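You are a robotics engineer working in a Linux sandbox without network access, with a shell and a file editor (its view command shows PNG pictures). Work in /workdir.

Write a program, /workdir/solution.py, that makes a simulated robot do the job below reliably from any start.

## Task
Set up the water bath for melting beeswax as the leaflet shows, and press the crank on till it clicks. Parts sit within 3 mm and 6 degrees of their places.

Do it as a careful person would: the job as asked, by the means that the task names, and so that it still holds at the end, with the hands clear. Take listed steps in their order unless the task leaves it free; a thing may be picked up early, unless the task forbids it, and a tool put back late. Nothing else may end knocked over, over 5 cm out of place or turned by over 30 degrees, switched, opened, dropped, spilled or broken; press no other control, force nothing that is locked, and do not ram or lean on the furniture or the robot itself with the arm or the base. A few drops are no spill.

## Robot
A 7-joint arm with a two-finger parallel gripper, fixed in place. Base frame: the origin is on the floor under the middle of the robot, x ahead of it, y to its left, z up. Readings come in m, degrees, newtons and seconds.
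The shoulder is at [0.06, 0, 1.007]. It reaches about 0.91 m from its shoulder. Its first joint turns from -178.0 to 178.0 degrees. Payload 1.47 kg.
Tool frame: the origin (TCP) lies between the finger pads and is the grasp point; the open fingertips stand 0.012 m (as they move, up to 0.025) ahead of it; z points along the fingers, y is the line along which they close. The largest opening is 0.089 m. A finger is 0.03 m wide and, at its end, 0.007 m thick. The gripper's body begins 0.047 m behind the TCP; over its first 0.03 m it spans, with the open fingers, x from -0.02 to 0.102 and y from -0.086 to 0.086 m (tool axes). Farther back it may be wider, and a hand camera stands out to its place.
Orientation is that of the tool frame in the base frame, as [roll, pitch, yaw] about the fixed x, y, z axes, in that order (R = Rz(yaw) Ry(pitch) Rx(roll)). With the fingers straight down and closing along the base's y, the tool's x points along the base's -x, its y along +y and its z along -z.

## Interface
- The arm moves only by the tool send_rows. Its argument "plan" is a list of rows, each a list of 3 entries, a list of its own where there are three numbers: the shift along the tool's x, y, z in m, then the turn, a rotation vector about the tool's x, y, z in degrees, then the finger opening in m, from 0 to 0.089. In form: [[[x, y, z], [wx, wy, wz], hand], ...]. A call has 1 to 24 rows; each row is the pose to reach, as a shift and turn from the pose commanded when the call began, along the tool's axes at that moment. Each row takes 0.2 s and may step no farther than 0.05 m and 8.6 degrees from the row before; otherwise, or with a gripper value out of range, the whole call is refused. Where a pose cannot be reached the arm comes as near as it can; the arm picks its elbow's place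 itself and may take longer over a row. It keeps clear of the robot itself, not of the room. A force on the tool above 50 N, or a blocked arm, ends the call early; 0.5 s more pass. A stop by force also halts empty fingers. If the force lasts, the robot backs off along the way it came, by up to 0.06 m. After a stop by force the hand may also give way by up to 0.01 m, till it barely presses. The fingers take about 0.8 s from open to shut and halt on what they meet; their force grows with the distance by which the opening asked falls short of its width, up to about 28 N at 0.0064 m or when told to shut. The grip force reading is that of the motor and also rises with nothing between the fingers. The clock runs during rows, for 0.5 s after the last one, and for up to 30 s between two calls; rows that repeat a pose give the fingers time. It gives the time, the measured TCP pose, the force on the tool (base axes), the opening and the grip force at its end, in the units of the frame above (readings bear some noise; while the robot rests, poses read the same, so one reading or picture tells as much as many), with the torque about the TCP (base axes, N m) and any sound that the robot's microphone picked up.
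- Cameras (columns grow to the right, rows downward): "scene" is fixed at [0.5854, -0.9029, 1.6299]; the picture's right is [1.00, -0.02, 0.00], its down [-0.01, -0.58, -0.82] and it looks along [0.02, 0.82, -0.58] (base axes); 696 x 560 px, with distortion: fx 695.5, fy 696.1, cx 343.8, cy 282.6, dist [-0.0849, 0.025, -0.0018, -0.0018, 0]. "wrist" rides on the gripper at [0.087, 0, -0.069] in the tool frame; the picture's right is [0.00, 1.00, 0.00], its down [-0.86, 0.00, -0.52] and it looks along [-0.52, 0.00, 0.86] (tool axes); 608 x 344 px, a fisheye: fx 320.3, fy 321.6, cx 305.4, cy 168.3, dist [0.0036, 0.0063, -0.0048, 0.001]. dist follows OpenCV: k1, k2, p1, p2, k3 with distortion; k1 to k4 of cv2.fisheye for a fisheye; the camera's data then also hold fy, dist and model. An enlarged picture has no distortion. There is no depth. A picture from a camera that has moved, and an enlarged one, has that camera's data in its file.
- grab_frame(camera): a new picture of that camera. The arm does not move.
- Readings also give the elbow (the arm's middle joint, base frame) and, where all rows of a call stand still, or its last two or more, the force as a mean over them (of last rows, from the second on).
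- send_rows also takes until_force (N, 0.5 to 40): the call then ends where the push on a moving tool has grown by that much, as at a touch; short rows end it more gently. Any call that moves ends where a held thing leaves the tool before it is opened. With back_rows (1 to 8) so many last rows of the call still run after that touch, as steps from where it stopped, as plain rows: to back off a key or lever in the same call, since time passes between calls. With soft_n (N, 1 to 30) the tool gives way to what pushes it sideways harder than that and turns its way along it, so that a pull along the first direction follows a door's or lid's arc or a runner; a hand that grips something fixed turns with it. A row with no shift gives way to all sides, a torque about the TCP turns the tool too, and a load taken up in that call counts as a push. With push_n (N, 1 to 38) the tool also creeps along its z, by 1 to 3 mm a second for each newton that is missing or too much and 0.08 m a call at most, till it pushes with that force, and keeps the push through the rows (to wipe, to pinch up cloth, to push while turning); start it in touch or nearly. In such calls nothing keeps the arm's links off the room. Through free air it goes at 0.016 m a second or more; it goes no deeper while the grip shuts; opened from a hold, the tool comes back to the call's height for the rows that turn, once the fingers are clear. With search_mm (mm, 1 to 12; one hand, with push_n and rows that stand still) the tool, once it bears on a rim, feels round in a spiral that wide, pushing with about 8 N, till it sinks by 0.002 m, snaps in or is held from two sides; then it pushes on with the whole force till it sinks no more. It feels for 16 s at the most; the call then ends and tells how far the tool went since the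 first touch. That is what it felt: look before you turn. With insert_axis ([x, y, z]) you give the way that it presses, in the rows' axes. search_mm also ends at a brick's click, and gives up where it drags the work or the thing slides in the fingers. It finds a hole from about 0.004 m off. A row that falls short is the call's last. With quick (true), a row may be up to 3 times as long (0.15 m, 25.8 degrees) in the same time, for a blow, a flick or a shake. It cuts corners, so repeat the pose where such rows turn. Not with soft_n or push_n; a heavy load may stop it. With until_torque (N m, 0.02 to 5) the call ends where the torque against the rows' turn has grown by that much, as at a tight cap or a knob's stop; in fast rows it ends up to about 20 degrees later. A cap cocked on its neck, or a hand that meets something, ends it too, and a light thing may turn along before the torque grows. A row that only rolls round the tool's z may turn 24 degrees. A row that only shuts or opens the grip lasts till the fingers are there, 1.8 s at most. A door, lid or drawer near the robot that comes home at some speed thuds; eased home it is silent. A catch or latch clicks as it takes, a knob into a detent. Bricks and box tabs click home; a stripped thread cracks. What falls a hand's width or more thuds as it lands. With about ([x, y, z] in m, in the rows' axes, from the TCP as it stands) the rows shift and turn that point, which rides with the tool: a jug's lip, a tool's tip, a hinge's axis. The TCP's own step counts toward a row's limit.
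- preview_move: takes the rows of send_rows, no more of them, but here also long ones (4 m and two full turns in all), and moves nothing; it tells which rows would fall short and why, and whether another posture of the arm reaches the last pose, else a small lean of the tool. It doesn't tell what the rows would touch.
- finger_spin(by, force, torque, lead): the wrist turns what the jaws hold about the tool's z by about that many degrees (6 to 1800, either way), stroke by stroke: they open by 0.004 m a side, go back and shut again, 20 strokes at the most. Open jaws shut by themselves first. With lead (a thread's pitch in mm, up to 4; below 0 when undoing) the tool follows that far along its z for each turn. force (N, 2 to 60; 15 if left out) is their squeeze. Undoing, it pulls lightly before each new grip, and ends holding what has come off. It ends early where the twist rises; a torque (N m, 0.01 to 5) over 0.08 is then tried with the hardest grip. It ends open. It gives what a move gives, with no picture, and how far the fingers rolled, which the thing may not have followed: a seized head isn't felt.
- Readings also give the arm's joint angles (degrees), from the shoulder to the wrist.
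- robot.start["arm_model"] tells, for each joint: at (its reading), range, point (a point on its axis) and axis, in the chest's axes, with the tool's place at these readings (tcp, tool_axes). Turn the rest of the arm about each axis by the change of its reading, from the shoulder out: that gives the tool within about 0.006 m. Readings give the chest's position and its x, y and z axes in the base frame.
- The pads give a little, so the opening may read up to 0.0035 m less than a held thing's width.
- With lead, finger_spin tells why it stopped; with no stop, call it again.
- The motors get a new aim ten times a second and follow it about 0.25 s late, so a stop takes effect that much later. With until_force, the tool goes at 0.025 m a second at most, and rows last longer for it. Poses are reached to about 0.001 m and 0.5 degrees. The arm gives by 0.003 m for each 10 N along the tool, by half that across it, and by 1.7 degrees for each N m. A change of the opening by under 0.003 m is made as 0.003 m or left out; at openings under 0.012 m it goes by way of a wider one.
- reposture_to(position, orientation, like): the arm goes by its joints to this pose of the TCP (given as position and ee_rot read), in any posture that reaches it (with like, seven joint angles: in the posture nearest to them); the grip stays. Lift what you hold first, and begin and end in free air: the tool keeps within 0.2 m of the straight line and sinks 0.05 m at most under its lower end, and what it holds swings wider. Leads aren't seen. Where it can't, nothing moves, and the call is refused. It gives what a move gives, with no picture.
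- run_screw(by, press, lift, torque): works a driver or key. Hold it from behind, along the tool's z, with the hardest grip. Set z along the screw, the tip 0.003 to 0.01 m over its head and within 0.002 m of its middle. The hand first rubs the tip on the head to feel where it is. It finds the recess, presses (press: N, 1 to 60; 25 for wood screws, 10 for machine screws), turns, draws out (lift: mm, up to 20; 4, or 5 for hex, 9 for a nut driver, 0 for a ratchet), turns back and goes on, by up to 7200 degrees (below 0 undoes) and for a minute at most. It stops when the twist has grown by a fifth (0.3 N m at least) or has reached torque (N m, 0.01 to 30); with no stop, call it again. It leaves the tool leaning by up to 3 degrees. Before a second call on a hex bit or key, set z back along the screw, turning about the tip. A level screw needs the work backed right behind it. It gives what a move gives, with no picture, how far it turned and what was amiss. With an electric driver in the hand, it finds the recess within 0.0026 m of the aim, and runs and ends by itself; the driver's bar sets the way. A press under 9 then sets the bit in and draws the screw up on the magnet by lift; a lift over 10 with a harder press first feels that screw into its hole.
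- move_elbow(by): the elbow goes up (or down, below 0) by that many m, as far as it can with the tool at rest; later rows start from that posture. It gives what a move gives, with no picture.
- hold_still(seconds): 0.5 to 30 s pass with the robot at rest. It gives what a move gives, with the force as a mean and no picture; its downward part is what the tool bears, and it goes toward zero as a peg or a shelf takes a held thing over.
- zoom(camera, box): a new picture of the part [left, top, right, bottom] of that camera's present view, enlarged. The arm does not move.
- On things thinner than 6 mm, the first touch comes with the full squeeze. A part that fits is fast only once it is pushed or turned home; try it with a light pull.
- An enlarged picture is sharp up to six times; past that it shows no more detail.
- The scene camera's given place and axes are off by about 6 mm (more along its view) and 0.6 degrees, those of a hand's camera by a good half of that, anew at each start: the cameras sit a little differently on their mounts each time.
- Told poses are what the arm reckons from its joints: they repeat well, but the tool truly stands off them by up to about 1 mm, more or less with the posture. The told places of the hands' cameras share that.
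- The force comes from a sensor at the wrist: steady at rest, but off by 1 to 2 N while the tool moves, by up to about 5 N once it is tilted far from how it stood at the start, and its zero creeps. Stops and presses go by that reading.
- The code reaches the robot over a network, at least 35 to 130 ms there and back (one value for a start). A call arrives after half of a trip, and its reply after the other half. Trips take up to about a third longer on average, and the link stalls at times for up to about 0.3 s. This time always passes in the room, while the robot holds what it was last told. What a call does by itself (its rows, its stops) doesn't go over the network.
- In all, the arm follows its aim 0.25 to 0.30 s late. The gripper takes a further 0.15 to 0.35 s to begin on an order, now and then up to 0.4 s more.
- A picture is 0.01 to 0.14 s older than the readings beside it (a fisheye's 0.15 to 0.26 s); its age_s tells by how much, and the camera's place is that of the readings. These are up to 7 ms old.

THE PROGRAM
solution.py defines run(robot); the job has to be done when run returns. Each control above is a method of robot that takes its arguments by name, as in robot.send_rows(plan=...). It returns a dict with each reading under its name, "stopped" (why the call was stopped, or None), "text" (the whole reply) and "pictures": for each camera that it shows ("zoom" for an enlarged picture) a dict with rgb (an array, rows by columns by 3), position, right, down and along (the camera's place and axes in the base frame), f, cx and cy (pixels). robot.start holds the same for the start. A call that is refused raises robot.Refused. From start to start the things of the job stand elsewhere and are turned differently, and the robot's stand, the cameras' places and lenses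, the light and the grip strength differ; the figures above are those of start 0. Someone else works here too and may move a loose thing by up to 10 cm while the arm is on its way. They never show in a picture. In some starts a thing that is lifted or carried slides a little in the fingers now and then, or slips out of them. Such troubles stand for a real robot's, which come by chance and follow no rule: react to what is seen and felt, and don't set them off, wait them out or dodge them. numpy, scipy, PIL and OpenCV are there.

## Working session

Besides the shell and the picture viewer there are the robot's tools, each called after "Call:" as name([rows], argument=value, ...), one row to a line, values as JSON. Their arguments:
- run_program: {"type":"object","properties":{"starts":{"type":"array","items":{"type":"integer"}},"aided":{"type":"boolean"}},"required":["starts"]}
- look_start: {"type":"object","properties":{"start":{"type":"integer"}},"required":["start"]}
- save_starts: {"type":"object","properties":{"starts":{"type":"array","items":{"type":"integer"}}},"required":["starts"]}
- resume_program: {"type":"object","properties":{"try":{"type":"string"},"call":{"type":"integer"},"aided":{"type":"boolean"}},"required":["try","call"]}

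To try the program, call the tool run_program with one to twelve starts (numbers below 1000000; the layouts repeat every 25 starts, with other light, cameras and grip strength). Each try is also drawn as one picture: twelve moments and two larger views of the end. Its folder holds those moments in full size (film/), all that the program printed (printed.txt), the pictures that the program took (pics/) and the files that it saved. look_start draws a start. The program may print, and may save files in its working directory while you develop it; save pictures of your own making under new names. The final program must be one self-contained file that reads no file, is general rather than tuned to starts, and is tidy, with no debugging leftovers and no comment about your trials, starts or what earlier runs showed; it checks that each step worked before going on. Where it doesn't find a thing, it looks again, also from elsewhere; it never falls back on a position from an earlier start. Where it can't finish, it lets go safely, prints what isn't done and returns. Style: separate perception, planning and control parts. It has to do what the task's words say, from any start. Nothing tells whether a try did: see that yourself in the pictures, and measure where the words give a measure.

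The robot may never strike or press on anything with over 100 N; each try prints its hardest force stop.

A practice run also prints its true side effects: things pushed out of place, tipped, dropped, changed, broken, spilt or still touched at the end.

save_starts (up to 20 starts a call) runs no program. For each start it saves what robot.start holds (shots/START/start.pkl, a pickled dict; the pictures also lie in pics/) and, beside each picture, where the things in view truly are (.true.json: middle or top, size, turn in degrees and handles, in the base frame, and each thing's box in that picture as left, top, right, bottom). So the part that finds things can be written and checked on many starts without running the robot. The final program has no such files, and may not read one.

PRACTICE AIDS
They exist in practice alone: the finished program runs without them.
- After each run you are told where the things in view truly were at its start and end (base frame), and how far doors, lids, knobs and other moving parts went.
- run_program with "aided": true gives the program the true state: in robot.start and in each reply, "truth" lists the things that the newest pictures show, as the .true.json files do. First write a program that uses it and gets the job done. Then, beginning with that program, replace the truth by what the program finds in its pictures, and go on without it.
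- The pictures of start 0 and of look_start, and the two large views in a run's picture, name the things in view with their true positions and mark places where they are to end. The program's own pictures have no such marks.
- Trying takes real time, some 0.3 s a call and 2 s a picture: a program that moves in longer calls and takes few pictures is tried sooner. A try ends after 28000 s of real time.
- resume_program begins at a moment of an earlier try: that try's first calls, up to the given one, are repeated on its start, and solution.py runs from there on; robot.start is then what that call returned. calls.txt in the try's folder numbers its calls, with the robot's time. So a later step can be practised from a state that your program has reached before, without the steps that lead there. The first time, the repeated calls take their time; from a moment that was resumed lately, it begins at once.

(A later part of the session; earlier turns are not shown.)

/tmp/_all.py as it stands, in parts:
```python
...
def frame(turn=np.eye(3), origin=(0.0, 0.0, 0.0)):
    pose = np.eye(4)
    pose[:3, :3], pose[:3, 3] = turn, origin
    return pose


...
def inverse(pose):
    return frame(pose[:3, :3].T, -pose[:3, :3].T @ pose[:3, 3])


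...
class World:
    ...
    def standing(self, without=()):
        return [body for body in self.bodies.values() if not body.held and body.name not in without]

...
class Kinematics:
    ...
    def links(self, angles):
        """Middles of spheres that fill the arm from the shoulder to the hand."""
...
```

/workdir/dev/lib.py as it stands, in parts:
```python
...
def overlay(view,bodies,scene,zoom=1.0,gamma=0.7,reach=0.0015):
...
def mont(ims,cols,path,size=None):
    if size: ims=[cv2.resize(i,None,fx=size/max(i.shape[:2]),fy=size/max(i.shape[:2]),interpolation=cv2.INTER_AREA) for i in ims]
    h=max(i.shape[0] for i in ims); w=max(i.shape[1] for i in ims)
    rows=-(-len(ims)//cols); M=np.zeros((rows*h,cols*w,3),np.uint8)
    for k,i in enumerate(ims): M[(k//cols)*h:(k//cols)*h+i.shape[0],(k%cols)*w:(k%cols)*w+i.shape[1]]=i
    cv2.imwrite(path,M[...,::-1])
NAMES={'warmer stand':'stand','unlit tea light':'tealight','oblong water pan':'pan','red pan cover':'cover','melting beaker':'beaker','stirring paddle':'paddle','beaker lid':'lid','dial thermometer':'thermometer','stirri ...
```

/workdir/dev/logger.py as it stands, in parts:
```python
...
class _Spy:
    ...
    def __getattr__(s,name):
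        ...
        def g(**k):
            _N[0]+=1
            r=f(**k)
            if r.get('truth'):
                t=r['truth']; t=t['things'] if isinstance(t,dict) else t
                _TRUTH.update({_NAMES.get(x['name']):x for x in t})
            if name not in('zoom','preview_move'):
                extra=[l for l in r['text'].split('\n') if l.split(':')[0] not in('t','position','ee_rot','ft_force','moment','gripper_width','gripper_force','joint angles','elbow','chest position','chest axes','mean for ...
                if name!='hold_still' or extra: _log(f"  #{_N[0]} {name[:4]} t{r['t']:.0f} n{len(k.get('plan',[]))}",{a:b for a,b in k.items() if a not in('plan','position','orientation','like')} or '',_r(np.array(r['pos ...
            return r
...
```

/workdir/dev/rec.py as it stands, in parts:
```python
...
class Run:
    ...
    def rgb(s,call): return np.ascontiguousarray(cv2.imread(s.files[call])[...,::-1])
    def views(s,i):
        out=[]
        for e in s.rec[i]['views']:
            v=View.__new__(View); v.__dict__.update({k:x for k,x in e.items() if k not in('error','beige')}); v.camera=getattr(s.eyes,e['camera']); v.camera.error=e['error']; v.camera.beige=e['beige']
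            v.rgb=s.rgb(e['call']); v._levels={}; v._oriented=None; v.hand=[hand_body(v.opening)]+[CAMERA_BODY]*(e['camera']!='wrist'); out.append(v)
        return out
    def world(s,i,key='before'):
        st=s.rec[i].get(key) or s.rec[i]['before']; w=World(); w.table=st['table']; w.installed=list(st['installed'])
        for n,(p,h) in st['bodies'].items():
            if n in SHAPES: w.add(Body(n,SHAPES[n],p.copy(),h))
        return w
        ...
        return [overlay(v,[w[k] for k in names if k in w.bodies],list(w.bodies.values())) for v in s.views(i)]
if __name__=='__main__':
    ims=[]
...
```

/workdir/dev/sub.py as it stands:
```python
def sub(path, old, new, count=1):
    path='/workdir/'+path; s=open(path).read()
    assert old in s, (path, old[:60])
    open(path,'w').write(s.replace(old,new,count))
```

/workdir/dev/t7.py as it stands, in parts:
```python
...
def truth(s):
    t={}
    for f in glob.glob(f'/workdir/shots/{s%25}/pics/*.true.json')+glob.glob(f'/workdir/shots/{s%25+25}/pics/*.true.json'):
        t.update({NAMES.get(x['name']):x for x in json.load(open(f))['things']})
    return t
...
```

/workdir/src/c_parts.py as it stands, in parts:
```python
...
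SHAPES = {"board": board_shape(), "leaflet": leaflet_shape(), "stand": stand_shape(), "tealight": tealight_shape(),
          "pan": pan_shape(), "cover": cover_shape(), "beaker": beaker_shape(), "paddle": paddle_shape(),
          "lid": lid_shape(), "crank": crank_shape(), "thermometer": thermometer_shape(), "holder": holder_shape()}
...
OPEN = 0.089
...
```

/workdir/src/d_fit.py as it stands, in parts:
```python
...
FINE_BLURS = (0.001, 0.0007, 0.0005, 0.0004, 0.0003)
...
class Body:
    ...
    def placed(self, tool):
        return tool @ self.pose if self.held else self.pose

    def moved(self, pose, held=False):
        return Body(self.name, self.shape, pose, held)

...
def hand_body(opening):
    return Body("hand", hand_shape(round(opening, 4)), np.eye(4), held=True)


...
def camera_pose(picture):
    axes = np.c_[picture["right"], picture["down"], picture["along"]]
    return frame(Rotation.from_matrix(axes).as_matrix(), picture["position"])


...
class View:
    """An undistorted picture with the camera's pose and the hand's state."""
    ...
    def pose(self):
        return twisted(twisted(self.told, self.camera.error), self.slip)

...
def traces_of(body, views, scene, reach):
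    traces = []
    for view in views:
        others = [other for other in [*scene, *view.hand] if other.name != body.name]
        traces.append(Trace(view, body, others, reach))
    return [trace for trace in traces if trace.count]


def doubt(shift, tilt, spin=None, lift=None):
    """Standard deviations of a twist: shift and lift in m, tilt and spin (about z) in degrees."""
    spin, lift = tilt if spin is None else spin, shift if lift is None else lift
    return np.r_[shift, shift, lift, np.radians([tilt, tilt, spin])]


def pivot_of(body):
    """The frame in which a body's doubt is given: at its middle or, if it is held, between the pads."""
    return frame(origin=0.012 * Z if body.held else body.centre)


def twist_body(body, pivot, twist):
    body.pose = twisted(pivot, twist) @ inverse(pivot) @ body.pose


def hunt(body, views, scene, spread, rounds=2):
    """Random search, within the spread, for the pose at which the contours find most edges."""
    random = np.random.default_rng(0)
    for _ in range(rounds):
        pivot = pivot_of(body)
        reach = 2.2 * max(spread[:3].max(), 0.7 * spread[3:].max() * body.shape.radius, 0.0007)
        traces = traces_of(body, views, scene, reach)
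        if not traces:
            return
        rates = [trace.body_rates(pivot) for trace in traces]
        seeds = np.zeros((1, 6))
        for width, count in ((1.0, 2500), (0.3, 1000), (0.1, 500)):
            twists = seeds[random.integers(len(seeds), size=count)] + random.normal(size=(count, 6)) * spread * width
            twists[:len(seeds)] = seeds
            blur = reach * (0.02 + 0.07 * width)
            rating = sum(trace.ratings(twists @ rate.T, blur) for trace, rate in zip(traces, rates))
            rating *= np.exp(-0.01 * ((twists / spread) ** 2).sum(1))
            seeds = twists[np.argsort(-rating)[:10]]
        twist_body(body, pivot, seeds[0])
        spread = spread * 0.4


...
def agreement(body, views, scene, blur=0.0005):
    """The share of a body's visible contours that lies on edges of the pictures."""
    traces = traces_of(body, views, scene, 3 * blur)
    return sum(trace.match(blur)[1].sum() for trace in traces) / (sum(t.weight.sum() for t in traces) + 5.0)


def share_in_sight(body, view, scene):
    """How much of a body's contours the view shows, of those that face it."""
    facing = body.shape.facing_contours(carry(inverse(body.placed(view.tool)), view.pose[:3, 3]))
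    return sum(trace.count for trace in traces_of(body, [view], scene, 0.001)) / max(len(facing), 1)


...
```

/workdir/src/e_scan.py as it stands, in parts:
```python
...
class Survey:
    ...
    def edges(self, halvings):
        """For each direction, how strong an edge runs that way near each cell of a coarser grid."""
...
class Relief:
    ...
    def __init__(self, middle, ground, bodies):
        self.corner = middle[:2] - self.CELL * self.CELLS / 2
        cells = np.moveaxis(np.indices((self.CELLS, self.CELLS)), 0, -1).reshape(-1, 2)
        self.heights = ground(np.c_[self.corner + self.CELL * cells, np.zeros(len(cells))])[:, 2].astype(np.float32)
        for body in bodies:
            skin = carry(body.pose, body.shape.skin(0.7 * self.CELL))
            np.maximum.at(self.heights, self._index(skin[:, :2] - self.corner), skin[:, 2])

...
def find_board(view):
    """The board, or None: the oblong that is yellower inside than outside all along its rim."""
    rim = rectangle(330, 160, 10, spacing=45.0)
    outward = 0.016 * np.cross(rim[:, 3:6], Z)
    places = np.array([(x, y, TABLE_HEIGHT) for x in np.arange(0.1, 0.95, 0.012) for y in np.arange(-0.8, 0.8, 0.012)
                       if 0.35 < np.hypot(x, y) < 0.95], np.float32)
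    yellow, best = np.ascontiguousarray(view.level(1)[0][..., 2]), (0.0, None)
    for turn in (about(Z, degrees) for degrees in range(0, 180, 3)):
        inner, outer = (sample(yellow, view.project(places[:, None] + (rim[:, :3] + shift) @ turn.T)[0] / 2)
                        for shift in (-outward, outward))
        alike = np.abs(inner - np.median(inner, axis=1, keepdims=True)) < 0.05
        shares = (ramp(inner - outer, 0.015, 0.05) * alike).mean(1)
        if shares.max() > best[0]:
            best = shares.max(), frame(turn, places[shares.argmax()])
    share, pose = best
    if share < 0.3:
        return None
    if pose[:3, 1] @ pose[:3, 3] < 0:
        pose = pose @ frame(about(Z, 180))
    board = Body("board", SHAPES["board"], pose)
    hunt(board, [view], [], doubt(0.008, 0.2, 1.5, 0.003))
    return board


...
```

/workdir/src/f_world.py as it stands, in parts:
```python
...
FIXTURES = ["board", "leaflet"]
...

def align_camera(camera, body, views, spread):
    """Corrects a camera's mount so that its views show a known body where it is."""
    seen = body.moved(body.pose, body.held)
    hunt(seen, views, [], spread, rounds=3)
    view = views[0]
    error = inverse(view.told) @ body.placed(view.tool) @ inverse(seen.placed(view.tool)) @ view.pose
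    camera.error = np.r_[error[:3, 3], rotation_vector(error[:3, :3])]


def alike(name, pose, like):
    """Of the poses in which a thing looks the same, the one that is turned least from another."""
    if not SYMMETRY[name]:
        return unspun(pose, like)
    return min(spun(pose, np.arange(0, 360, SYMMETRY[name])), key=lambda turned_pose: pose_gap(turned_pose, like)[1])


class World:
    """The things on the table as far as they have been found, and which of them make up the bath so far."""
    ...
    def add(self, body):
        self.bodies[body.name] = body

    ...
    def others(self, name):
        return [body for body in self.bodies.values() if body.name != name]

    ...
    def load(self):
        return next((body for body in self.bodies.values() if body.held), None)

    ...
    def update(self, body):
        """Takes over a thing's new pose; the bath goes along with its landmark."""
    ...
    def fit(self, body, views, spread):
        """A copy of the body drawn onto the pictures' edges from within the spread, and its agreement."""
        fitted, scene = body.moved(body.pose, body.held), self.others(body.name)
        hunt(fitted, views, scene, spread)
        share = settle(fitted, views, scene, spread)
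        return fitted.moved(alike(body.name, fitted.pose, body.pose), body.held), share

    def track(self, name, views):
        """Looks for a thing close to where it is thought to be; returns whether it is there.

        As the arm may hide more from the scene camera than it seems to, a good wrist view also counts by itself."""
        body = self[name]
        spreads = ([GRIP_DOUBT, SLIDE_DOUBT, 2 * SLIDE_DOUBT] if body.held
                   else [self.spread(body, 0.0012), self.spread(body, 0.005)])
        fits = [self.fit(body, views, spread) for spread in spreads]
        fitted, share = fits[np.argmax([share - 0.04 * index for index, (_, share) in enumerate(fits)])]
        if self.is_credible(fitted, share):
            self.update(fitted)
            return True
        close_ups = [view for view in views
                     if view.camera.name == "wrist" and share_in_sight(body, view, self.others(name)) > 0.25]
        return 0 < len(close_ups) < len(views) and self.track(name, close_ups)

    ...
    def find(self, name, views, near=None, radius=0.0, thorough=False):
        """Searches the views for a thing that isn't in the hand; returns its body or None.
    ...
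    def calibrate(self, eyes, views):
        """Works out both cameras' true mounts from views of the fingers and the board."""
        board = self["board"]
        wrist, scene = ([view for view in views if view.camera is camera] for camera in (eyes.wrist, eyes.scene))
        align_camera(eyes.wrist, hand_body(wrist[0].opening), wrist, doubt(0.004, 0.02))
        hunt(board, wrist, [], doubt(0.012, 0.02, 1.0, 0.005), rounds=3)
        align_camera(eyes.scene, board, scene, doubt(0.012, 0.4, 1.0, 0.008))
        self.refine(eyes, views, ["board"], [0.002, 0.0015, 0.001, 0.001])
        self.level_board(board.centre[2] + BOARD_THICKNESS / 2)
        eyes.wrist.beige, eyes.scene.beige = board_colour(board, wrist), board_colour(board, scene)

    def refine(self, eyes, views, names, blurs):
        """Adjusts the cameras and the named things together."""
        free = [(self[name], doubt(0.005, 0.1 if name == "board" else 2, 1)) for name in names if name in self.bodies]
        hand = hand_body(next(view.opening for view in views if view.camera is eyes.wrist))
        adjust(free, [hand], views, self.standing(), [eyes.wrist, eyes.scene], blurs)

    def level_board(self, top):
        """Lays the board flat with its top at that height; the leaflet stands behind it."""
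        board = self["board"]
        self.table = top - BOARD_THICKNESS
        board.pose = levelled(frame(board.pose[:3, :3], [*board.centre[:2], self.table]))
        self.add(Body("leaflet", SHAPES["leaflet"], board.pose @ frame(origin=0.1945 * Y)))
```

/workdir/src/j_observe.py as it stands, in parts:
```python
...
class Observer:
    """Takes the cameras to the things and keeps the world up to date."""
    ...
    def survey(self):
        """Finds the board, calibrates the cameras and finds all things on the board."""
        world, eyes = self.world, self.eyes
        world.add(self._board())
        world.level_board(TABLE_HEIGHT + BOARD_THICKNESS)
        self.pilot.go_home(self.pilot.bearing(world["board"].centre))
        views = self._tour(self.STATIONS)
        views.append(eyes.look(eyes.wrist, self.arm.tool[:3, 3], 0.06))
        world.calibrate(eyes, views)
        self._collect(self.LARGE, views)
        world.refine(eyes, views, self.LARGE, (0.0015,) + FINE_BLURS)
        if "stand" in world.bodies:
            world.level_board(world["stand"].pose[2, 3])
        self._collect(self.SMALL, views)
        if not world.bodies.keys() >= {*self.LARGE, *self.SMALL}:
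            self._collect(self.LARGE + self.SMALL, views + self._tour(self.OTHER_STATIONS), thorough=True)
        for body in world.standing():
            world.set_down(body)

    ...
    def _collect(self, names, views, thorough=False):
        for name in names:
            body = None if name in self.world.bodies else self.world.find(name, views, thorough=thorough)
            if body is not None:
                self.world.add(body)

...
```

```bash
cd /workdir && sed -n '/install lid done/,$p' runs/014_start7/log.txt | grep -v "^      " | sed 's/ slip \[\[.*//; s/, /,/g' | cut -c1-190 | head -52
```

```text
== install lid done at call 512; misfit [0.5,0.2]
[130] seems moved holder
  #517 send t733 n9  [379.4,-486.3,968.0] F [0.1,0.4,-0.3] w 88.8 q [-39,7,-13,116,-23,35,-11] 
  #521 send t738 n13  [270.5,-548.5,968.6] F [-0.1,0.1,-0.3] w 88.8 q [-56,10,-18,112,32,41,0] 
[131] find holder 4 ([355.6,-570.1,777.6],0.2,0.52) 1.0s
[132] plan crank direct=True lean 38/52 w58 cost 4.9 grip [16.2,19.6,18.5] 3.0s
  #525 send t748 n20  [392.5,-405.2,818.5] F [-0.3,0.1,-0.5] w 70.7 q [-67,28,4,108,41,60,-131] 
[133] track crank True d[0.3,-0.2,-0.4] r[-0.8,-0.4,0.2] agree [0.87,0.0] vs truth [-0.3,0.3,-0.6] tilt 90.2/90 0.2s
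  #529 send t750 n2  [400.7,-398.4,807.1] F [0.0,0.0,-0.5] w 70.7 q [-67,29,4,109,42,57,-132] 
  #530 send t752 n7 {'until_force': 3.5} [411.5,-390.9,788.5] F [-0.2,0.0,-0.7] w 70.7 q [-66,31,5,110,44,54,-133] 
  #531 send t754 n7 {'until_force': 3.5} [417.6,-385.9,779.1] F [-0.4,-0.2,-0.6] w 70.7 q [-65,32,6,110,44,53,-133] 
  #532 send t756 n2  [417.4,-385.8,779.2] F [-0.5,-0.3,-0.4] w 57.9 q [-65,32,6,110,44,53,-133] 
  #533 send t758 n5  [417.3,-385.9,803.8] F [-0.6,0.2,-0.6] w 57.9 q [-65,29,5,110,43,55,-131] 
[134] track crank(held) True d[0.1,0.2,0.4] r[-0.5,0.9,-0.3] agree [0.87,0.0] vs truth [-0.1,0.3,-0.8] tilt 91.0/90 0.2s
  #537 send t764 n19  [558.1,-315.4,964.0] F [0.1,0.3,-0.5] w 57.9 q [-22,13,4,114,-69,53,-66] 
[135] track crank(held) True d[0.4,-0.4,-0.5] r[-0.6,-2.0,-0.9] agree [0.82,0.4] vs truth [-0.8,-0.1,0.6] tilt 2.4/1 0.3s
[136] track cover True d[0.1,2.4,-0.2] r[-0.1,-0.1,-0.1] agree [0.39,0.56] vs truth [-1.3,2.2,-0.6] tilt 0.7/0 0.3s
[137] match crank d[0.3,-0.1,0.2] r[-0.1,-0.1,-0.0] [0.8,0.38] stand d[0.1,0.0,0.0] r[0.0,0.0,-0.0] [0.0,0.24] cover d[0.3,0.4,0.3] r[-0.1,-0.0,-0.0] [0.47,0.59] paddle d[0.3,-0.7,-0.7] r[-0
  #541 send t767 n1  [561.7,-315.0,964.3] F [0.1,0.4,-0.5] w 57.9 q [-23,14,4,111,-65,54,-69] 
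[138] track crank(held) True d[-0.6,0.2,0.1] r[0.0,0.3,-0.1] agree [0.83,0.39] vs truth [-0.9,-0.0,0.1] tilt 0.4/1 0.4s
[139] track cover True d[-0.5,-0.1,-0.1] r[-0.1,-0.0,-0.2] agree [0.4,0.6] vs truth [-1.5,2.6,-0.4] tilt 0.7/0 0.3s
[140] match crank d[0.1,-0.2,0.4] r[-0.3,-0.0,0.1] [0.82,0.36] stand d[0.1,-0.0,0.0] r[0.0,0.0,-0.0] [0.0,0.21] cover d[0.3,-0.1,0.1] r[-0.0,0.0,-0.1] [0.48,0.61] paddle d[0.1,-0.1,-0.1] r[-
  #545 send t770 n2 {'until_force': 3.5} [560.9,-314.5,954.2] F [0.2,0.3,-0.4] w 57.9 q [-22,15,4,112,-66,54,-67] 
  #546 send t772 n5 {'until_force': 3.5} [561.3,-314.6,942.4] F [-0.2,0.4,-0.3] w 57.9 q [-22,16,4,112,-67,53,-65] 
  #547 send t774 n9 {'until_force': 3.5} [561.8,-314.9,940.7] F [0.2,0.4,0.7] w 57.9 q [-22,16,4,112,-67,53,-65] stopped in row 7: TOUCH
lowered to 13.0
  #548 send t775 n5  [561.4,-314.4,964.5] F [0.2,0.6,-0.6] w 57.9 q [-22,14,4,111,-65,54,-68] 
  #549 send t776 n1  [561.8,-314.0,964.1] F [0.3,0.6,-0.6] w 57.9 q [-22,14,4,111,-65,54,-69] 
[141] track crank(held) True d[-0.6,0.1,0.1] r[-0.6,0.1,-0.9] agree [0.82,0.42] vs truth [0.2,-0.4,0.5] tilt 0.5/1 0.3s
[142] track cover True d[-0.0,0.2,-0.3] r[-0.1,-0.0,-0.1] agree [0.39,0.62] vs truth [-1.2,2.8,-0.7] tilt 0.7/0 0.3s
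[143] match crank d[0.1,-0.2,0.4] r[0.0,-0.4,0.1] [0.83,0.38] stand d[0.1,0.0,0.0] r[0.0,0.0,-0.0] [0.0,0.21] cover d[0.3,-0.2,0.1] r[-0.0,0.0,-0.0] [0.45,0.62] paddle d[0.3,-0.1,0.0] r[-0.1
  #553 send t779 n1 {'until_force': 3.5} [562.4,-313.8,954.5] F [0.1,0.1,-0.5] w 57.9 q [-22,15,4,111,-65,55,-67] 
  #554 send t781 n5 {'until_force': 3.5} [562.4,-313.9,942.9] F [0.2,0.5,-0.3] w 57.9 q [-22,16,4,111,-66,54,-66] 
  #555 send t783 n9 {'until_force': 3.5} [562.6,-313.9,940.6] F [0.2,0.3,0.2] w 57.9 q [-22,17,4,111,-67,54,-65] stopped in row 7: TOUCH
lowered to 13.1
  #556 send t784 n5  [561.8,-313.4,964.3] F [-0.2,0.6,-0.7] w 57.9 q [-22,14,4,110,-65,55,-68] 
  #557 send t785 n1  [562.0,-313.5,964.3] F [0.2,0.5,-0.6] w 57.9 q [-22,15,4,110,-64,55,-68] 
[144] track crank(held) True d[0.0,0.3,-0.6] r[0.3,0.3,0.3] agree [0.83,0.39] vs truth [0.1,-0.5,0.6] tilt 0.4/1 0.4s
[145] track cover True d[-0.4,-0.0,-0.0] r[-0.2,-0.0,-0.1] agree [0.38,0.65] vs truth [-1.4,2.7,-0.6] tilt 0.7/0 0.3s
[146] match crank d[0.5,-0.2,0.2] r[0.0,0.1,0.2] [0.83,0.36] stand d[0.1,0.0,0.0] r[0.0,0.0,-0.0] [0.0,0.2] cover d[0.4,-0.1,-0.0] r[-0.0,0.0,-0.1] [0.42,0.65] paddle d[0.0,-0.1,0.2] r[-0.1,
  #561 send t788 n1 {'until_force': 3.5} [561.8,-313.9,953.9] F [0.2,0.5,-0.6] w 57.9 q [-22,15,4,111,-66,54,-67] 
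  #562 send t790 n5 {'until_force': 3.5} [562.2,-314.2,943.3] F [0.0,0.5,-0.5] w 57.9 q [-21,16,3,111,-66,54,-66] 
  #563 send t792 n9 {'until_force': 3.5} [562.5,-314.3,940.8] F [0.1,0.4,0.2] w 57.9 q [-21,17,3,111,-67,54,-65] stopped in row 7: TOUCH
lowered to 13.2
  #564 send t794 n5  [561.9,-314.3,964.2] F [-0.2,0.3,-0.7] w 57.9 q [-21,14,4,111,-65,55,-68] 
!! Trouble the crank doesn't go in
[147] track crank(held) True d[-0.7,0.2,0.1] r[-0.5,0.2,-0.6] agree [0.85,0.38] vs truth [0.2,-0.7,0.5] tilt 0.4/1 0.3s
  #568 send t805 n20  [360.1,-423.4,803.3] F [-0.1,0.1,-0.8] w 57.9 q [-69,21,4,124,62,39,-120] 
[148] track crank(held) True d[-0.6,0.2,0.7] r[0.0,1.9,0.4] agree [0.86,0.31] vs truth [-0.2,0.7,-1.2] tilt 91.9/91 0.3s
  #572 send t807 n1 {'until_force': 3.5} [360.6,-423.6,795.7] F [-0.1,0.2,-0.6] w 57.9 q [-68,22,4,123,60,38,-119] 
  #573 send t809 n5 {'until_force': 3.5} [360.9,-423.5,784.6] F [-0.2,0.2,-0.9] w 57.9 q [-68,23,4,123,61,37,-120] 
  #574 send t811 n9 {'until_force': 3.5} [360.9,-424.0,780.9] F [-0.2,0.4,-0.3] w 57.9 q [-68,24,4,123,62,37,-121] stopped in row 6: TOUCH
```

```bash
cd /workdir && dev/lg 014_start7 . 170 | head -24; cat > /tmp/m.py <<'E'
exec(open('/workdir/dev/rec.py').read().split("if __name__")[0])
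for d in ('014_start7','013_start7','014_start5','014_start35'):
    R=Run(d); print(d,{v['camera']:np.r_[v['error'][:3]*1000,np.degrees(v['error'][3:])].round(2) for v in R.rec[9]['views']})
R=Run('014_start7'); w=R.world(9); V=R.views(9)
ims=[overlay(v,w.standing(),w.standing()) for v in V if v.camera.name=='scene']+R.ims(133)[1:]+R.ims(137)
mont(ims,3,'/workdir/pics/a.png',520)
E
python3 /tmp/m.py
```

```text
[10] seems moved cover
[11] find cover 4 ([498.4,-585.1,766.6],0.3,0.57)
[12] seems moved thermometer
[13] find thermometer 4 ([339.4,-579.6,772.1],90.6,0.55)
[14] plan tealight direct=True lean 0/0 w38 cost 1.1 grip [0.0,-0.0,32.6]
[15] track tealight True d[0.0,0.0,-0.9] r[-0.0,-0.0,0.0] agree [0.9,0.57] vs truth [-0.4,0.3,-0.4] tilt 0.0/0
!! Trouble the fingers didn't get hold of the tealight
[16] track tealight False d[0.0,0.0,0.0] r[0.0,0.0,0.0] agree [0.04] vs truth [-17.4,86.3,0.5] tilt 0.0/0
[17] track tealight False d[0.0,0.0,0.0] r[0.0,0.0,0.0] agree [0.04,0.04] vs truth [-17.4,86.3,0.5] tilt 0.0/0
[18] find tealight 4 ([376.5,-303.6,758.0],1.8,0.61)
[19] seems moved cover
[20] find cover 4 ([498.8,-585.0,766.2],0.3,0.58)
[21] seems moved thermometer
[22] find thermometer 4 ([335.5,-578.7,775.3],88.1,0.53)
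[23] plan tealight direct=True lean 22/22 w38 cost 1.8 grip [-0.4,0.0,34.7]
[24] track tealight True d[1.0,0.5,-0.4] r[0.1,0.0,0.0] agree [0.88,0.54] vs truth [0.5,-0.1,0.1] tilt 0.1/0
[25] track tealight(held) True d[-0.6,0.1,0.6] r[-0.0,-0.2,0.0] agree [0.85,0.26] vs truth [0.2,1.2,-0.1] tilt 0.2/0
[26] track tealight(held) True d[-0.3,-0.1,0.3] r[-0.2,-0.3,0.1] agree [0.84,0.34] vs truth [-1.8,0.1,-0.6] tilt 0.6/0
[27] track stand True d[-0.3,-0.4,-0.1] r[0.1,0.0,-0.1] agree [0.69,0.57] vs truth [-0.7,-0.0,-0.1] tilt 0.1/0
[28] match tealight d[0.3,0.1,-0.1] r[-0.0,0.1,0.0] [0.82,0.42] stand d[-0.0,-0.3,-0.0] r[0.0,0.0,0.0] [0.7,0.59]
lowered to 0.4
[29] track tealight True d[0.2,-0.2,0.6] r[0.3,0.2,0.0] agree [0.85,0.4] vs truth [-0.9,-0.7,0.9] tilt 0.6/0
== install tealight done at call 138; misfit [1.3,0.6]
[31] seems moved pan
014_start7 {'wrist': array([ 0.59,  0.17, -3.41, -0.08, -0.18, -0.17]), 'scene': array([-17.07,   6.73,  14.94,   0.36,   0.84,  -0.18])}
013_start7 {'wrist': array([ 0.7 ,  0.23, -3.45, -0.06, -0.21, -0.16]), 'scene': array([-2.6 ,  3.26,  5.39,  0.2 ,  0.09,  0.29])}
014_start5 {'wrist': array([-1.56,  1.68,  0.57,  0.11, -0.01, -0.05]), 'scene': array([ 1.01, -2.32, -8.38,  0.46, -0.17,  0.01])}
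014_start35 {'wrist': array([ 0.41, -2.58, -2.3 , -0.02, -0.2 ,  0.07]), 'scene': array([-19.06,   3.59, -10.82,   0.03,   0.17,  -0.27])}
```

View /workdir/pics/a.png

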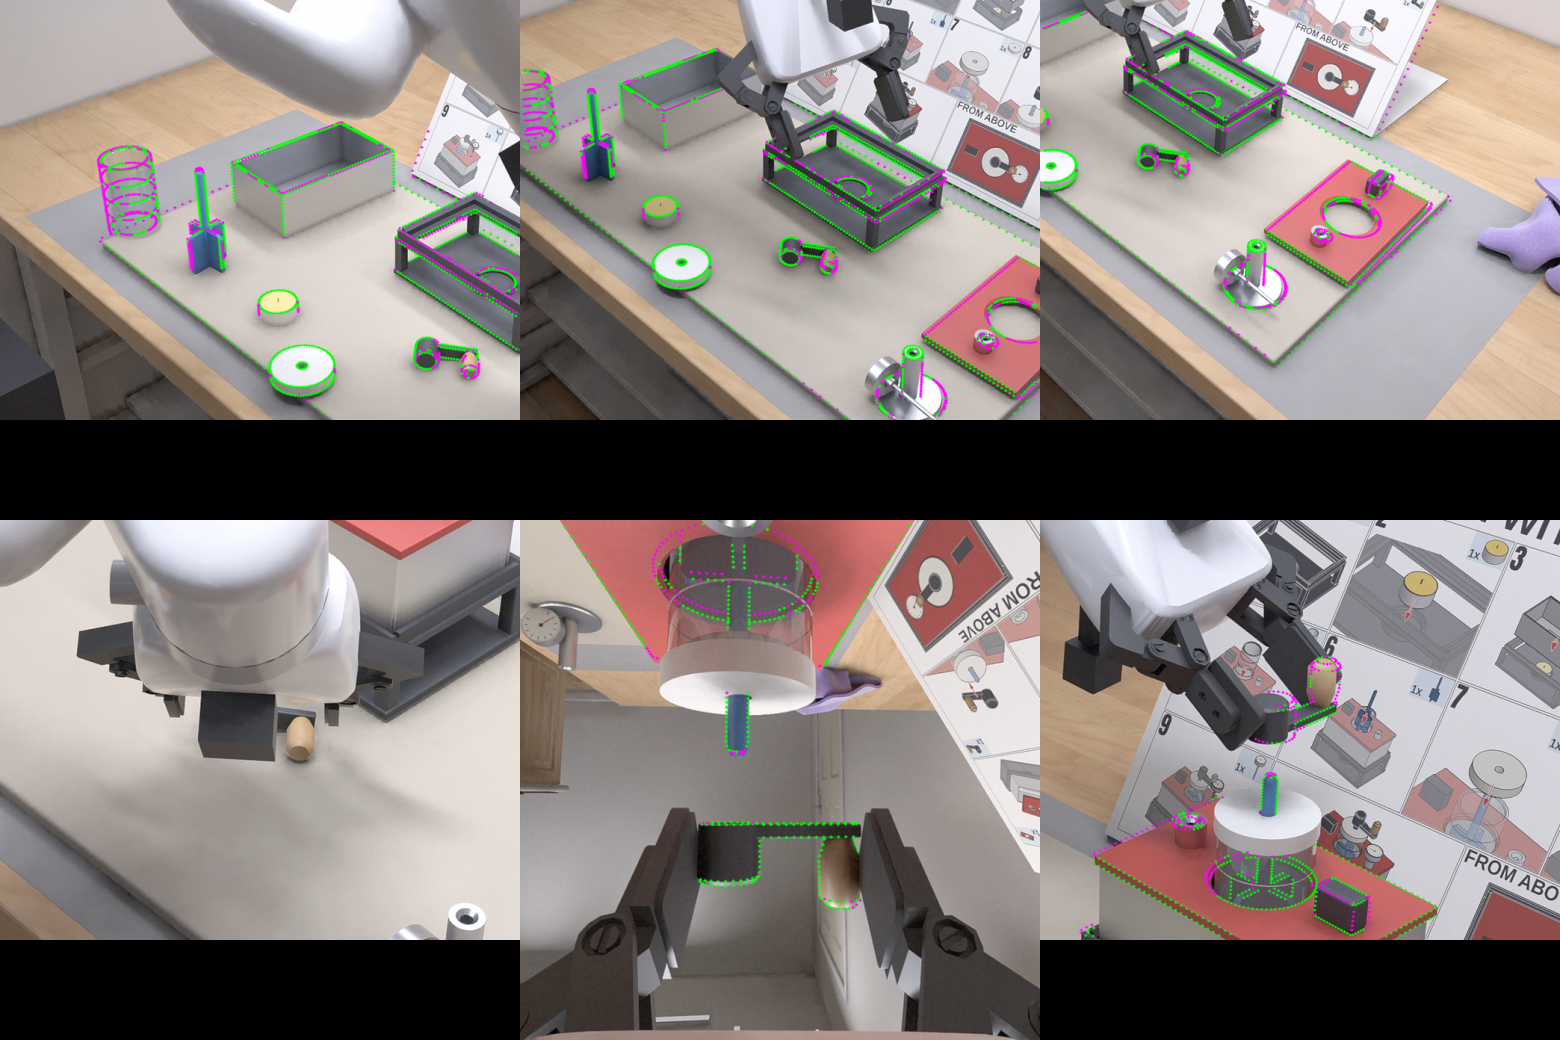

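```bash
cd /workdir && python3 - <<'E'
exec(open('dev/sub.py').read())
sub('src/d_fit.py','''def hunt(body, views, scene, spread, rounds=2):
    """Random search, within the spread, for the pose at which the contours find most edges."""
    random = np.random.default_rng(0)
    for _ in range(rounds):
        pivot = pivot_of(body)
        reach = 2.2 * max(spread[:3].max(), 0.7 * spread[3:].max() * body.shape.radius, 0.0007)
        traces = traces_of(body, views, scene, reach)
''','''def hunt(bodies, views, scene, spread, rounds=2):
    """Random search for the pose at which the contours find most edges; the bodies move as one, within the first's spread."""
    random = np.random.default_rng(0)
    for _ in range(rounds):
        pivot = pivot_of(bodies[0])
        reach = 2.2 * max(spread[:3].max(), 0.7 * spread[3:].max() * bodies[0].shape.radius, 0.0007)
        traces = [trace for body in bodies for trace in traces_of(body, views, scene + bodies, reach)]
''')
sub('src/d_fit.py','''        twist_body(body, pivot, seeds[0])
        spread = spread * 0.4''','''        for body in bodies:
            twist_body(body, pivot, seeds[0])
        spread = spread * 0.4''')
sub('src/e_scan.py','hunt(board, [view], []','hunt([board], [view], []')
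sub('src/f_world.py','''def align_camera(camera, body, views, spread):
    """Corrects a camera's mount so that its views show a known body where it is."""
    seen = body.moved(body.pose, body.held)
    hunt(seen, views, [], spread, rounds=3)
    view = views[0]
    error = inverse(view.told) @ body.placed(view.tool) @ inverse(seen.placed(view.tool)) @ view.pose
''','''def align_camera(camera, bodies, views, spread):
    """Corrects a camera's mount so that its views show known bodies where they are."""
    seen = [body.moved(body.pose, body.held) for body in bodies]
    hunt(seen, views, [], spread, rounds=3)
    view = views[0]
    error = inverse(view.told) @ bodies[0].placed(view.tool) @ inverse(seen[0].placed(view.tool)) @ view.pose
''')
sub('src/f_world.py','hunt(fitted, views, scene, spread)','hunt([fitted], views, scene, spread)')
sub('src/f_world.py','''        wrist, scene = ([view for view in views if view.camera is camera] for camera in (eyes.wrist, eyes.scene))
        align_camera(eyes.wrist, hand_body(wrist[0].opening), wrist, doubt(0.004, 0.02))
        hunt(board, wrist, [], doubt(0.012, 0.02, 1.0, 0.005), rounds=3)
        align_camera(eyes.scene, board, scene, doubt(0.012, 0.4, 1.0, 0.008))
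''','''        wrist, scene = by_camera(views)
        align_camera(eyes.wrist, [hand_body(wrist[0].opening)], wrist, doubt(0.004, 0.02))
        hunt([board], wrist, [], doubt(0.012, 0.02, 1.0, 0.005), rounds=3)
        align_camera(eyes.scene, [board], scene, doubt(0.012, 0.4, 1.0, 0.008))
''')
sub('src/f_world.py','''    def refine(self, eyes, views, names, blurs):
        """Adjusts the cameras and the named things together."""
        free = [(self[name], doubt(0.005, 0.1 if name == "board" else 2, 1)) for name in names if name in self.bodies]
''','''    def recalibrate(self, eyes, views):
        """Works the mounts out anew from the things found, which tell more than the flat board does."""
        (wrist, scene), things = by_camera(views), self.standing(FIXTURES)
        for body in things:
            self.add(self.fit(body, wrist, doubt(0.0015, 1.0))[0])
        self.refine(eyes, wrist, [body.name for body in things], FINE_BLURS)
        for view in scene:
            view.slip = np.zeros(6)
        align_camera(eyes.scene, self.standing(["leaflet"]), scene, doubt(0.004, 0.6))
        self.refine(eyes, views, [body.name for body in things], (0.0015,) + FINE_BLURS)
        if "stand" in self.bodies:
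            self.level_board(self["stand"].pose[2, 3])

    def refine(self, eyes, views, names, blurs):
        """Adjusts the cameras of the views and the named things together."""
        free = [(self[name], doubt(0.005, 0.1 if name == "board" else 2, 1)) for name in names]
''')
sub('src/f_world.py','''self.standing(), [eyes.wrist, eyes.scene], blurs)''','''self.standing(), list({view.camera: None for view in views}), blurs)''')
sub('src/f_world.py','''def alike(name''','''def by_camera(views):
    """The wrist camera's views and the scene camera's."""
    return [[view for view in views if view.camera.name == name] for name in ("wrist", "scene")]


def alike(name''')
sub('src/f_world.py','''[view for view in views
                     if view.camera.name == "wrist" and share_in_sight(body, view, self.others(name)) > 0.25]''','''[view for view in by_camera(views)[0] if share_in_sight(body, view, self.others(name)) > 0.25]''')
sub('src/j_observe.py','''        world.refine(eyes, views, self.LARGE, (0.0015,) + FINE_BLURS)
        if "stand" in world.bodies:
            world.level_board(world["stand"].pose[2, 3])
        self._collect(self.SMALL, views)
''','''        world.recalibrate(eyes, views)
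        self._collect(self.LARGE + self.SMALL, views)
        world.recalibrate(eyes, views)
''')
E
cat > dev/t17.py <<'E'
# replay whole surveys from recordings
exec(open('/workdir/dev/rec.py').read().split("if __name__")[0])
import json
def truth(s):
    t={}
    for f in glob.glob(f'/workdir/shots/{s%25}/pics/*.true.json'): t.update({NAMES.get(x['name']):x for x in json.load(open(f))['things']})
    return t
def sc(w,V): return np.mean([agreement(b,V,w.others(b.name)) for b in w.standing(FIXTURES)])
def fe(c): return '[%.0f %.0f %.0f %.1f %.1f %.1f]'%(*(c.error[:3]*1000),*np.degrees(c.error[3:]))
def survey(d):
    R=Run(d); V=R.views(0); eyes=R.eyes; old=R.views(9); wo=R.world(9); o=f"old {fe(eyes.scene)} {sc(wo,by_camera(old)[1]):.2f}"
    for c in(eyes.wrist,eyes.scene): c.error=np.zeros(6)
    for v in V: v.slip=np.zeros(6)
    j=json.load(open(R.files[1][:-3]+'json')); j['rgb']=R.rgb(1)
    v0=View(j,eyes.scene,frame(Rotation.from_euler('xyz',R.start['ee_rot'],degrees=True).as_matrix(),R.start['position']),OPEN,R.kin.links(np.radians([R.start['joint angles']]))[0])
    w=World(); w.add(find_board(v0)); w.level_board(0.75); t0=time.time()
    w.calibrate(eyes,V); o+=' board '+fe(eyes.scene)
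    def collect(names):
        for n in names:
            b=None if n in w.bodies else w.find(n,V)
            if b: w.add(b)
    collect(Observer.LARGE); w.recalibrate(eyes,V); o+=' large '+fe(eyes.scene)
    collect(Observer.LARGE+Observer.SMALL); w.recalibrate(eyes,V); o+=f" all {fe(eyes.scene)} {sc(w,by_camera(V)[1]):.2f} wrist {sc(w,by_camera(V)[0]):.2f}"
    tr=truth(int(d.split('start')[1])); E={n:np.linalg.norm(b.centre-tr[n]['centre'])*1000 for n,b in w.bodies.items() if n in tr and n not in FIXTURES}
    print(d,o,'err med %.1f max %.1f %s'%(np.median(list(E.values())),max(E.values()),max(E,key=E.get)[:5]),'table %.1f'%(w.table*1000),[n for n in SHAPES if n not in w.bodies] or '','%.0fs'%(time.time()-t0),flush=True)
    return w,V
if __name__=='__main__':
    for d in sys.argv[1:]: survey(d)
E
export OMP_NUM_THREADS=1 OPENBLAS_NUM_THREADS=1; (python3 dev/t17.py $(cd runs; ls -d 014*) >/tmp/a.txt 2>&1 & python3 dev/t17.py $(cd runs; ls -d 013*) > /tmp/b.txt 2>&1; wait); cat /tmp/a.txt /tmp/b.txt | sed 's/_start/_/'
```

```text
014_11 old [-6 -1 -6 0.6 -0.5 0.4] 0.77 board [-10 -7 -5 0.2 -0.2 0.4] large [-6 -1 -6 0.6 -0.5 0.4] all [-7 -1 -6 0.6 -0.4 0.4] 0.74 wrist 0.66 err med 0.6 max 1.5 therm table 741.0  37s
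014_12 old [13 2 -0 -0.5 -0.1 0.5] 0.63 board [14 -0 -2 -0.6 -0.1 0.5] large [4 3 1 -0.4 0.4 0.2] all [5 3 1 -0.5 0.3 0.2] 0.70 wrist 0.73 err med 0.9 max 1.4 beake table 740.3  33s
014_28 old [-4 2 3 0.1 -0.2 0.3] 0.71 board [-4 1 2 0.0 -0.2 0.3] large [-4 2 3 0.1 -0.2 0.3] all [-4 3 3 0.2 -0.2 0.3] 0.71 wrist 0.73 err med 0.8 max 1.7 teali table 741.0  30s
014_31 old [4 2 -1 0.5 0.2 0.1] 0.55 board [1 -10 -1 -0.1 0.3 0.1] large [1 -3 -3 0.3 0.4 0.1] all [1 -2 -3 0.3 0.4 0.1] 0.66 wrist 0.63 err med 0.8 max 2.0 therm table 740.5  31s
014_35 old [-19 4 -11 0.0 0.2 -0.3] 0.59 board [-16 4 -7 0.1 -0.0 -0.3] large [-3 -1 -15 -0.2 -0.7 0.2] all [-4 -1 -15 -0.2 -0.6 0.2] 0.72 wrist 0.72 err med 0.7 max 1.2 teali table 740.3  30s
014_5 old [1 -2 -8 0.5 -0.2 0.0] 0.70 board [1 -4 -7 0.4 -0.2 0.0] large [1 -3 -9 0.4 -0.2 0.0] all [0 -2 -9 0.5 -0.1 0.0] 0.70 wrist 0.73 err med 0.7 max 1.1 teali table 741.3  30s
014_52 old [-2 -3 2 0.1 0.4 0.1] 0.73 board [-2 -6 -0 -0.0 0.5 0.1] large [-2 -3 2 0.1 0.4 0.1] all [-1 -3 2 0.2 0.4 0.1] 0.71 wrist 0.72 err med 1.0 max 1.3 crank table 740.4  32s
014_7 old [-17 7 15 0.4 0.8 -0.2] 0.56 board [-13 4 12 0.2 0.6 -0.0] large [-4 -2 5 -0.1 0.2 0.4] all [-5 -1 5 -0.0 0.2 0.3] 0.73 wrist 0.73 err med 0.6 max 1.4 teali table 740.7  28s
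013_1 old [-0 -1 -5 0.1 0.3 0.1] 0.70 board [-0 -3 -6 -0.0 0.3 0.1] large [-0 -1 -5 0.1 0.3 0.1] all [-0 -1 -5 0.1 0.3 0.1] 0.71 wrist 0.72 err med 1.4 max 2.3 teali table 740.5  38s
013_10 old [-3 -1 1 -0.8 -0.2 -0.5] 0.70 board [-2 -1 2 -0.9 -0.3 -0.5] large [-3 -0 1 -0.8 -0.2 -0.5] all [-4 0 1 -0.8 -0.2 -0.5] 0.68 wrist 0.70 err med 1.1 max 1.8 teali table 741.0  36s
013_2 old [1 -3 11 0.9 -0.4 0.0] 0.71 board [-1 -3 12 0.9 -0.3 -0.0] large [1 -3 11 0.9 -0.4 0.0] all [1 -3 12 0.9 -0.4 0.1] 0.72 wrist 0.75 err med 1.1 max 1.6 therm table 741.0  29s
013_4 old [-6 0 -0 0.2 -0.3 0.4] 0.72 board [-6 -1 -1 0.1 -0.3 0.4] large [-6 0 -0 0.2 -0.3 0.4] all [-5 2 -1 0.3 -0.3 0.4] 0.72 wrist 0.73 err med 1.1 max 1.5 crank table 740.6  28s
013_5 old [1 -3 -9 0.4 -0.2 0.0] 0.69 board [0 -4 -9 0.3 -0.1 0.0] large [1 -3 -9 0.4 -0.2 0.0] all [1 -2 -9 0.5 -0.1 0.0] 0.69 wrist 0.73 err med 0.8 max 1.4 teali table 741.4  29s
013_7 old [-3 3 5 0.2 0.1 0.3] 0.71 board [-3 1 6 0.0 0.1 0.2] large [-5 -3 5 -0.1 0.2 0.3] all [-5 -2 5 -0.1 0.2 0.3] 0.71 wrist 0.73 err med 0.6 max 1.3 beake table 740.4  29s
013_8 old [-8 -7 -2 -0.1 -0.2 0.1] 0.73 board [-8 -9 -3 -0.3 -0.2 0.0] large [-8 -7 -2 -0.1 -0.2 0.1] all [-9 -6 -3 -0.1 -0.2 0.1] 0.73 wrist 0.69 err med 0.6 max 1.1 therm table 740.2  32s
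013_9 old [-4 -0 3 0.2 -0.5 -0.4] 0.72 board [-4 -4 2 -0.0 -0.5 -0.4] large [-4 -0 3 0.2 -0.5 -0.4] all [-3 0 3 0.2 -0.5 -0.4] 0.72 wrist 0.72 err med 0.8 max 1.4 therm table 740.1  28s
```

```bash
cd /workdir && sed -n '/swing_crank_aside/,$p' runs/014_start5/log.txt | grep -v "^      " | grep -v "^  #.* n[0-9]*  \[" | sed 's/ slip \[\[.*//; s/, /,/g; s/ q \[.*\]//; s/{.until_force.: 3.5}//; s/ stand d.* cover/ cover/; s/ paddle d.*//' | cut -c1-150 | head -36; echo; grep "lowered" runs/014_start35/log.txt | tr '\n' ' '; for f in runs/01[34]_start*; do echo -n "$(basename $f): "; grep lowered $f/log.txt | sed 's/lowered to //' | head -14 | tr '\n' ' '; echo; done
```

```text
== swing_crank_aside crank done at call 321; misfit [0.6,0.5]
[85] plan thermometer direct=True lean 19/60 w35 cost 2.4 grip [16.3,-0.0,70.4] 1.4s
  #327 move t429 n0 {'by': 0.3} [513.2,-567.4,834.2] F [0.2,-0.3,0.3] w 47.4 out of reach,approached as far as the arm can: row 1
[86] track thermometer True d[-0.4,0.7,-0.4] r[0.4,-0.6,-0.5] agree [0.87,0.59] vs truth [0.1,0.3,0.0] tilt 72.5/74 0.2s
  #332 send t434 n7  [506.7,-579.2,798.4] F [0.4,-0.1,0.3] w 47.4 
  #333 send t436 n7  [505.0,-582.2,786.5] F [0.2,0.0,-0.1] w 47.4 
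[87] track thermometer(held) True d[2.2,-0.2,-1.5] r[0.3,2.3,-0.5] agree [0.8,0.5] vs truth [-0.7,-0.0,0.8] tilt 74.7/74 0.2s
[88] track thermometer(held) True d[-5.0,1.5,9.7] r[-0.7,-4.1,1.3] agree [0.79,0.0] vs truth [0.8,2.0,2.0] tilt 4.5/4 0.1s
[89] track cover True d[-0.9,-1.2,0.4] r[-0.0,0.0,-0.2] agree [0.68,0.0] vs truth [-1.5,-1.5,1.6] tilt 0.4/0 0.2s
[90] match thermometer d[-0.0,0.1,0.0] r[-0.1,-0.0,0.1] [0.79,0.0] cover d[-0.1,-0.0,0.0] r[0.0,0.0,0.0] [0.68,0.0]
[91] track thermometer(held) True d[0.6,-0.1,-0.5] r[0.1,0.4,-0.2] agree [0.77,0.0] vs truth [0.5,1.9,1.3] tilt 0.5/0 0.2s
[92] track cover True d[-0.3,0.0,-0.3] r[0.0,0.1,0.1] agree [0.7,0.0] vs truth [-1.8,-1.5,1.2] tilt 0.4/0 0.2s
[93] match thermometer d[-0.0,0.0,0.0] r[-0.0,-0.0,0.0] [0.78,0.0] cover d[-0.0,0.0,-0.0] r[0.0,-0.0,-0.0] [0.7,0.0]
  #347 send t450 n2  [435.4,-358.3,957.4] F [0.9,-0.1,-1.6] w 34.6 
  #348 send t451 n5  [435.9,-358.4,946.2] F [0.6,-0.6,-1.2] w 34.6 
  #349 send t453 n9  [436.0,-358.0,941.6] F [0.5,-0.7,-1.5] w 34.6 stopped in row 8: TOUCH
lowered to 44.7
[94] track thermometer(held) True d[-0.4,0.0,0.6] r[-0.0,-0.9,0.1] agree [0.78,0.0] vs truth [0.1,1.6,1.4] tilt 0.7/0 0.1s
[95] track cover True d[-1.4,-1.1,0.2] r[-0.0,-0.1,-0.2] agree [0.69,0.0] vs truth [-1.2,-0.6,1.4] tilt 0.4/0 0.2s
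[96] match thermometer d[0.1,-0.0,-0.1] r[0.0,0.1,-0.0] [0.79,0.0] cover d[-0.0,-0.1,-0.0] r[0.0,0.0,0.0] [0.69,0.0]
  #355 send t459 n1  [434.1,-359.1,958.0] F [0.6,-0.7,-1.6] w 34.6 
  #356 send t460 n5  [434.3,-359.3,947.5] F [0.6,-0.4,-1.3] w 34.6 
  #357 send t462 n9  [435.2,-359.0,943.8] F [1.1,-0.7,-0.7] w 34.6 stopped in row 7: TOUCH
lowered to 46.6
[97] track thermometer(held) True d[0.2,-0.0,-0.2] r[-0.0,0.1,-0.0] agree [0.79,0.0] vs truth [-0.0,1.7,1.2] tilt 0.1/1 0.1s
[98] track cover True d[-0.0,-0.0,0.0] r[0.1,0.1,0.0] agree [0.71,0.0] vs truth [-1.2,-0.7,1.4] tilt 0.3/0 0.2s
[99] match thermometer d[-0.1,-0.0,0.2] r[0.0,-0.1,-0.0] [0.79,0.0] cover d[-0.0,-0.0,0.0] r[0.0,-0.0,-0.0] [0.71,0.0]
  #363 send t468 n1  [434.0,-359.4,958.1] F [0.8,-0.7,-1.0] w 34.6 
  #364 send t470 n5  [433.5,-359.1,946.6] F [0.8,-0.6,-1.5] w 34.6 
  #365 send t471 n9  [433.7,-359.3,945.1] F [0.8,-0.9,-0.8] w 34.6 stopped in row 5: TOUCH
lowered to 47.8
!! Trouble the thermometer doesn't go in
[100] track thermometer(held) True d[0.2,0.0,-0.3] r[0.0,0.2,-0.1] agree [0.85,0.0] vs truth [0.1,1.7,1.2] tilt 0.4/1 0.2s
  #372 move t485 n0 {'by': 0.3} [517.4,-141.6,818.9] F [0.3,-0.5,-0.5] w 34.6 out of reach,approached as far as the arm can: row 1
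[101] track thermometer(held) True d[2.0,-0.7,0.7] r[0.3,-1.0,-0.4] agree [0.76,0.64] vs truth [1.2,0.7,1.8] tilt 72.4/70 0.2s
  #376 send t488 n2  [515.7,-143.5,807.3] F [0.5,-0.4,-0.1] w 34.6 

lowered to 2.6 lowered to 6.9 lowered to 1.4 lowered to -0.4 lowered to -0.4 lowered to 1.1 lowered to -0.1 lowered to 0.7 lowered to 48.6 lowered to 48.4 lowered to 48.5 lowered to -3.0 lowered to 49.4 lowered to 49.5 lowered to 49.3 lowered to -0.8 lowered to 46.1 lowered to 47.5 lowered to 47.5 lowered to -2.2 lowered to 45.4 lowered to 45.6 lowered to 1.1 013_start1: 1.2 -0.2 -0.1 -0.2 -0.0 0.2 0.8 -0.3 
013_start10: 0.6 0.6 1.1 0.1 0.1 0.3 1.0 0.0 
013_start2: -1.0 0.2 -0.9 0.0 0.1 0.1 1.3 -0.4 0.3 
013_start4: 0.7 0.4 1.1 -0.3 0.5 -0.2 0.4 -1.7 0.1 
013_start5: 0.0 -0.8 
013_start7: 0.6 -0.6 
013_start8: 0.5 -0.0 0.8 0.1 1.0 0.0 1.1 0.3 
013_start9: 1.1 -0.1 -0.2 0.0 0.2 -0.1 0.9 0.1 
014_start11: 1.4 4.1 -0.7 -0.3 0.9 0.4 0.1 0.5 1.1 -0.6 0.9 
014_start12: 2.9 1.5 0.4 0.2 -0.1 -0.0 0.5 0.4 2.0 -0.7 0.5 
014_start28: -0.3 1.1 -0.1 -0.5 0.3 0.0 -0.5 0.9 0.4 
014_start31: 0.1 0.4 0.6 0.1 0.2 0.6 0.8 0.5 0.4 
014_start35: 2.6 6.9 1.4 -0.4 -0.4 1.1 -0.1 0.7 48.6 48.4 48.5 -3.0 49.4 49.5 
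014_start5: 0.6 0.0 -0.0 -0.4 -0.1 -0.2 1.2 44.7 46.6 47.8 0.1 0.1 
014_start52: 1.0 0.1 -0.3 -0.1 0.2 0.7 0.9 -0.9 0.7 
014_start7: 0.4 -1.1 4.2 6.4 5.0 0.7 1.5 0.6 -3.5 -4.5 -3.9 -3.7 -1.0 0.2 
```

```bash
cd /workdir && cp solution.py /tmp/sol_014.py && cat > solution.py <<'E'
import numpy as np
from scipy.spatial.transform import Rotation
def run(robot):
    r=robot.start; R=Rotation.from_euler('xyz',r['ee_rot'],degrees=True).as_matrix(); down=R.T@[0,0,-1.]
    print(r['position'],r['ft_force'])
    r=robot.send_rows(plan=[[[0,0,0],[0,0,0],0.0]]*2,push_n=6,search_mm=6,insert_axis=down.tolist())
    print(r['text'])
    r=robot.hold_still(seconds=0.6); print(r['position'],r['ft_force'])
E
sed -n '355,366p' runs/014_start5/calls.txt | tr '\n' ';'; grep -n "lowered to 13" -B3 runs/014_start7/log.txt | head -4 | cut -c1-100
```

```text
355 458.9 s send_rows;356 460.5 s send_rows;357 462.5 s send_rows;358 464.3 s send_rows;359 465.2 s send_rows;360 466.4 s hold_still;361 466.4 s zoom;362 466.5 s zoom;363 468.0 s send_rows;364 469.6 s send_rows;365 471.3 s send_rows;366 472.9 s send_rows;689-  #546 send t772 n5 {'until_force': 3.5} [561.3, -314.6, 942.4] F [-0.2, 0.4, -0.3] w 57.9 q [-2
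690-      lag [-0.3, -0.1, -1.0] 0.28
691-  #547 send t774 n9 {'until_force': 3.5} [561.8, -314.9, 940.7] F [0.2, 0.4, 0.7] w 57.9 q [-22,
692:lowered to 13.0
```

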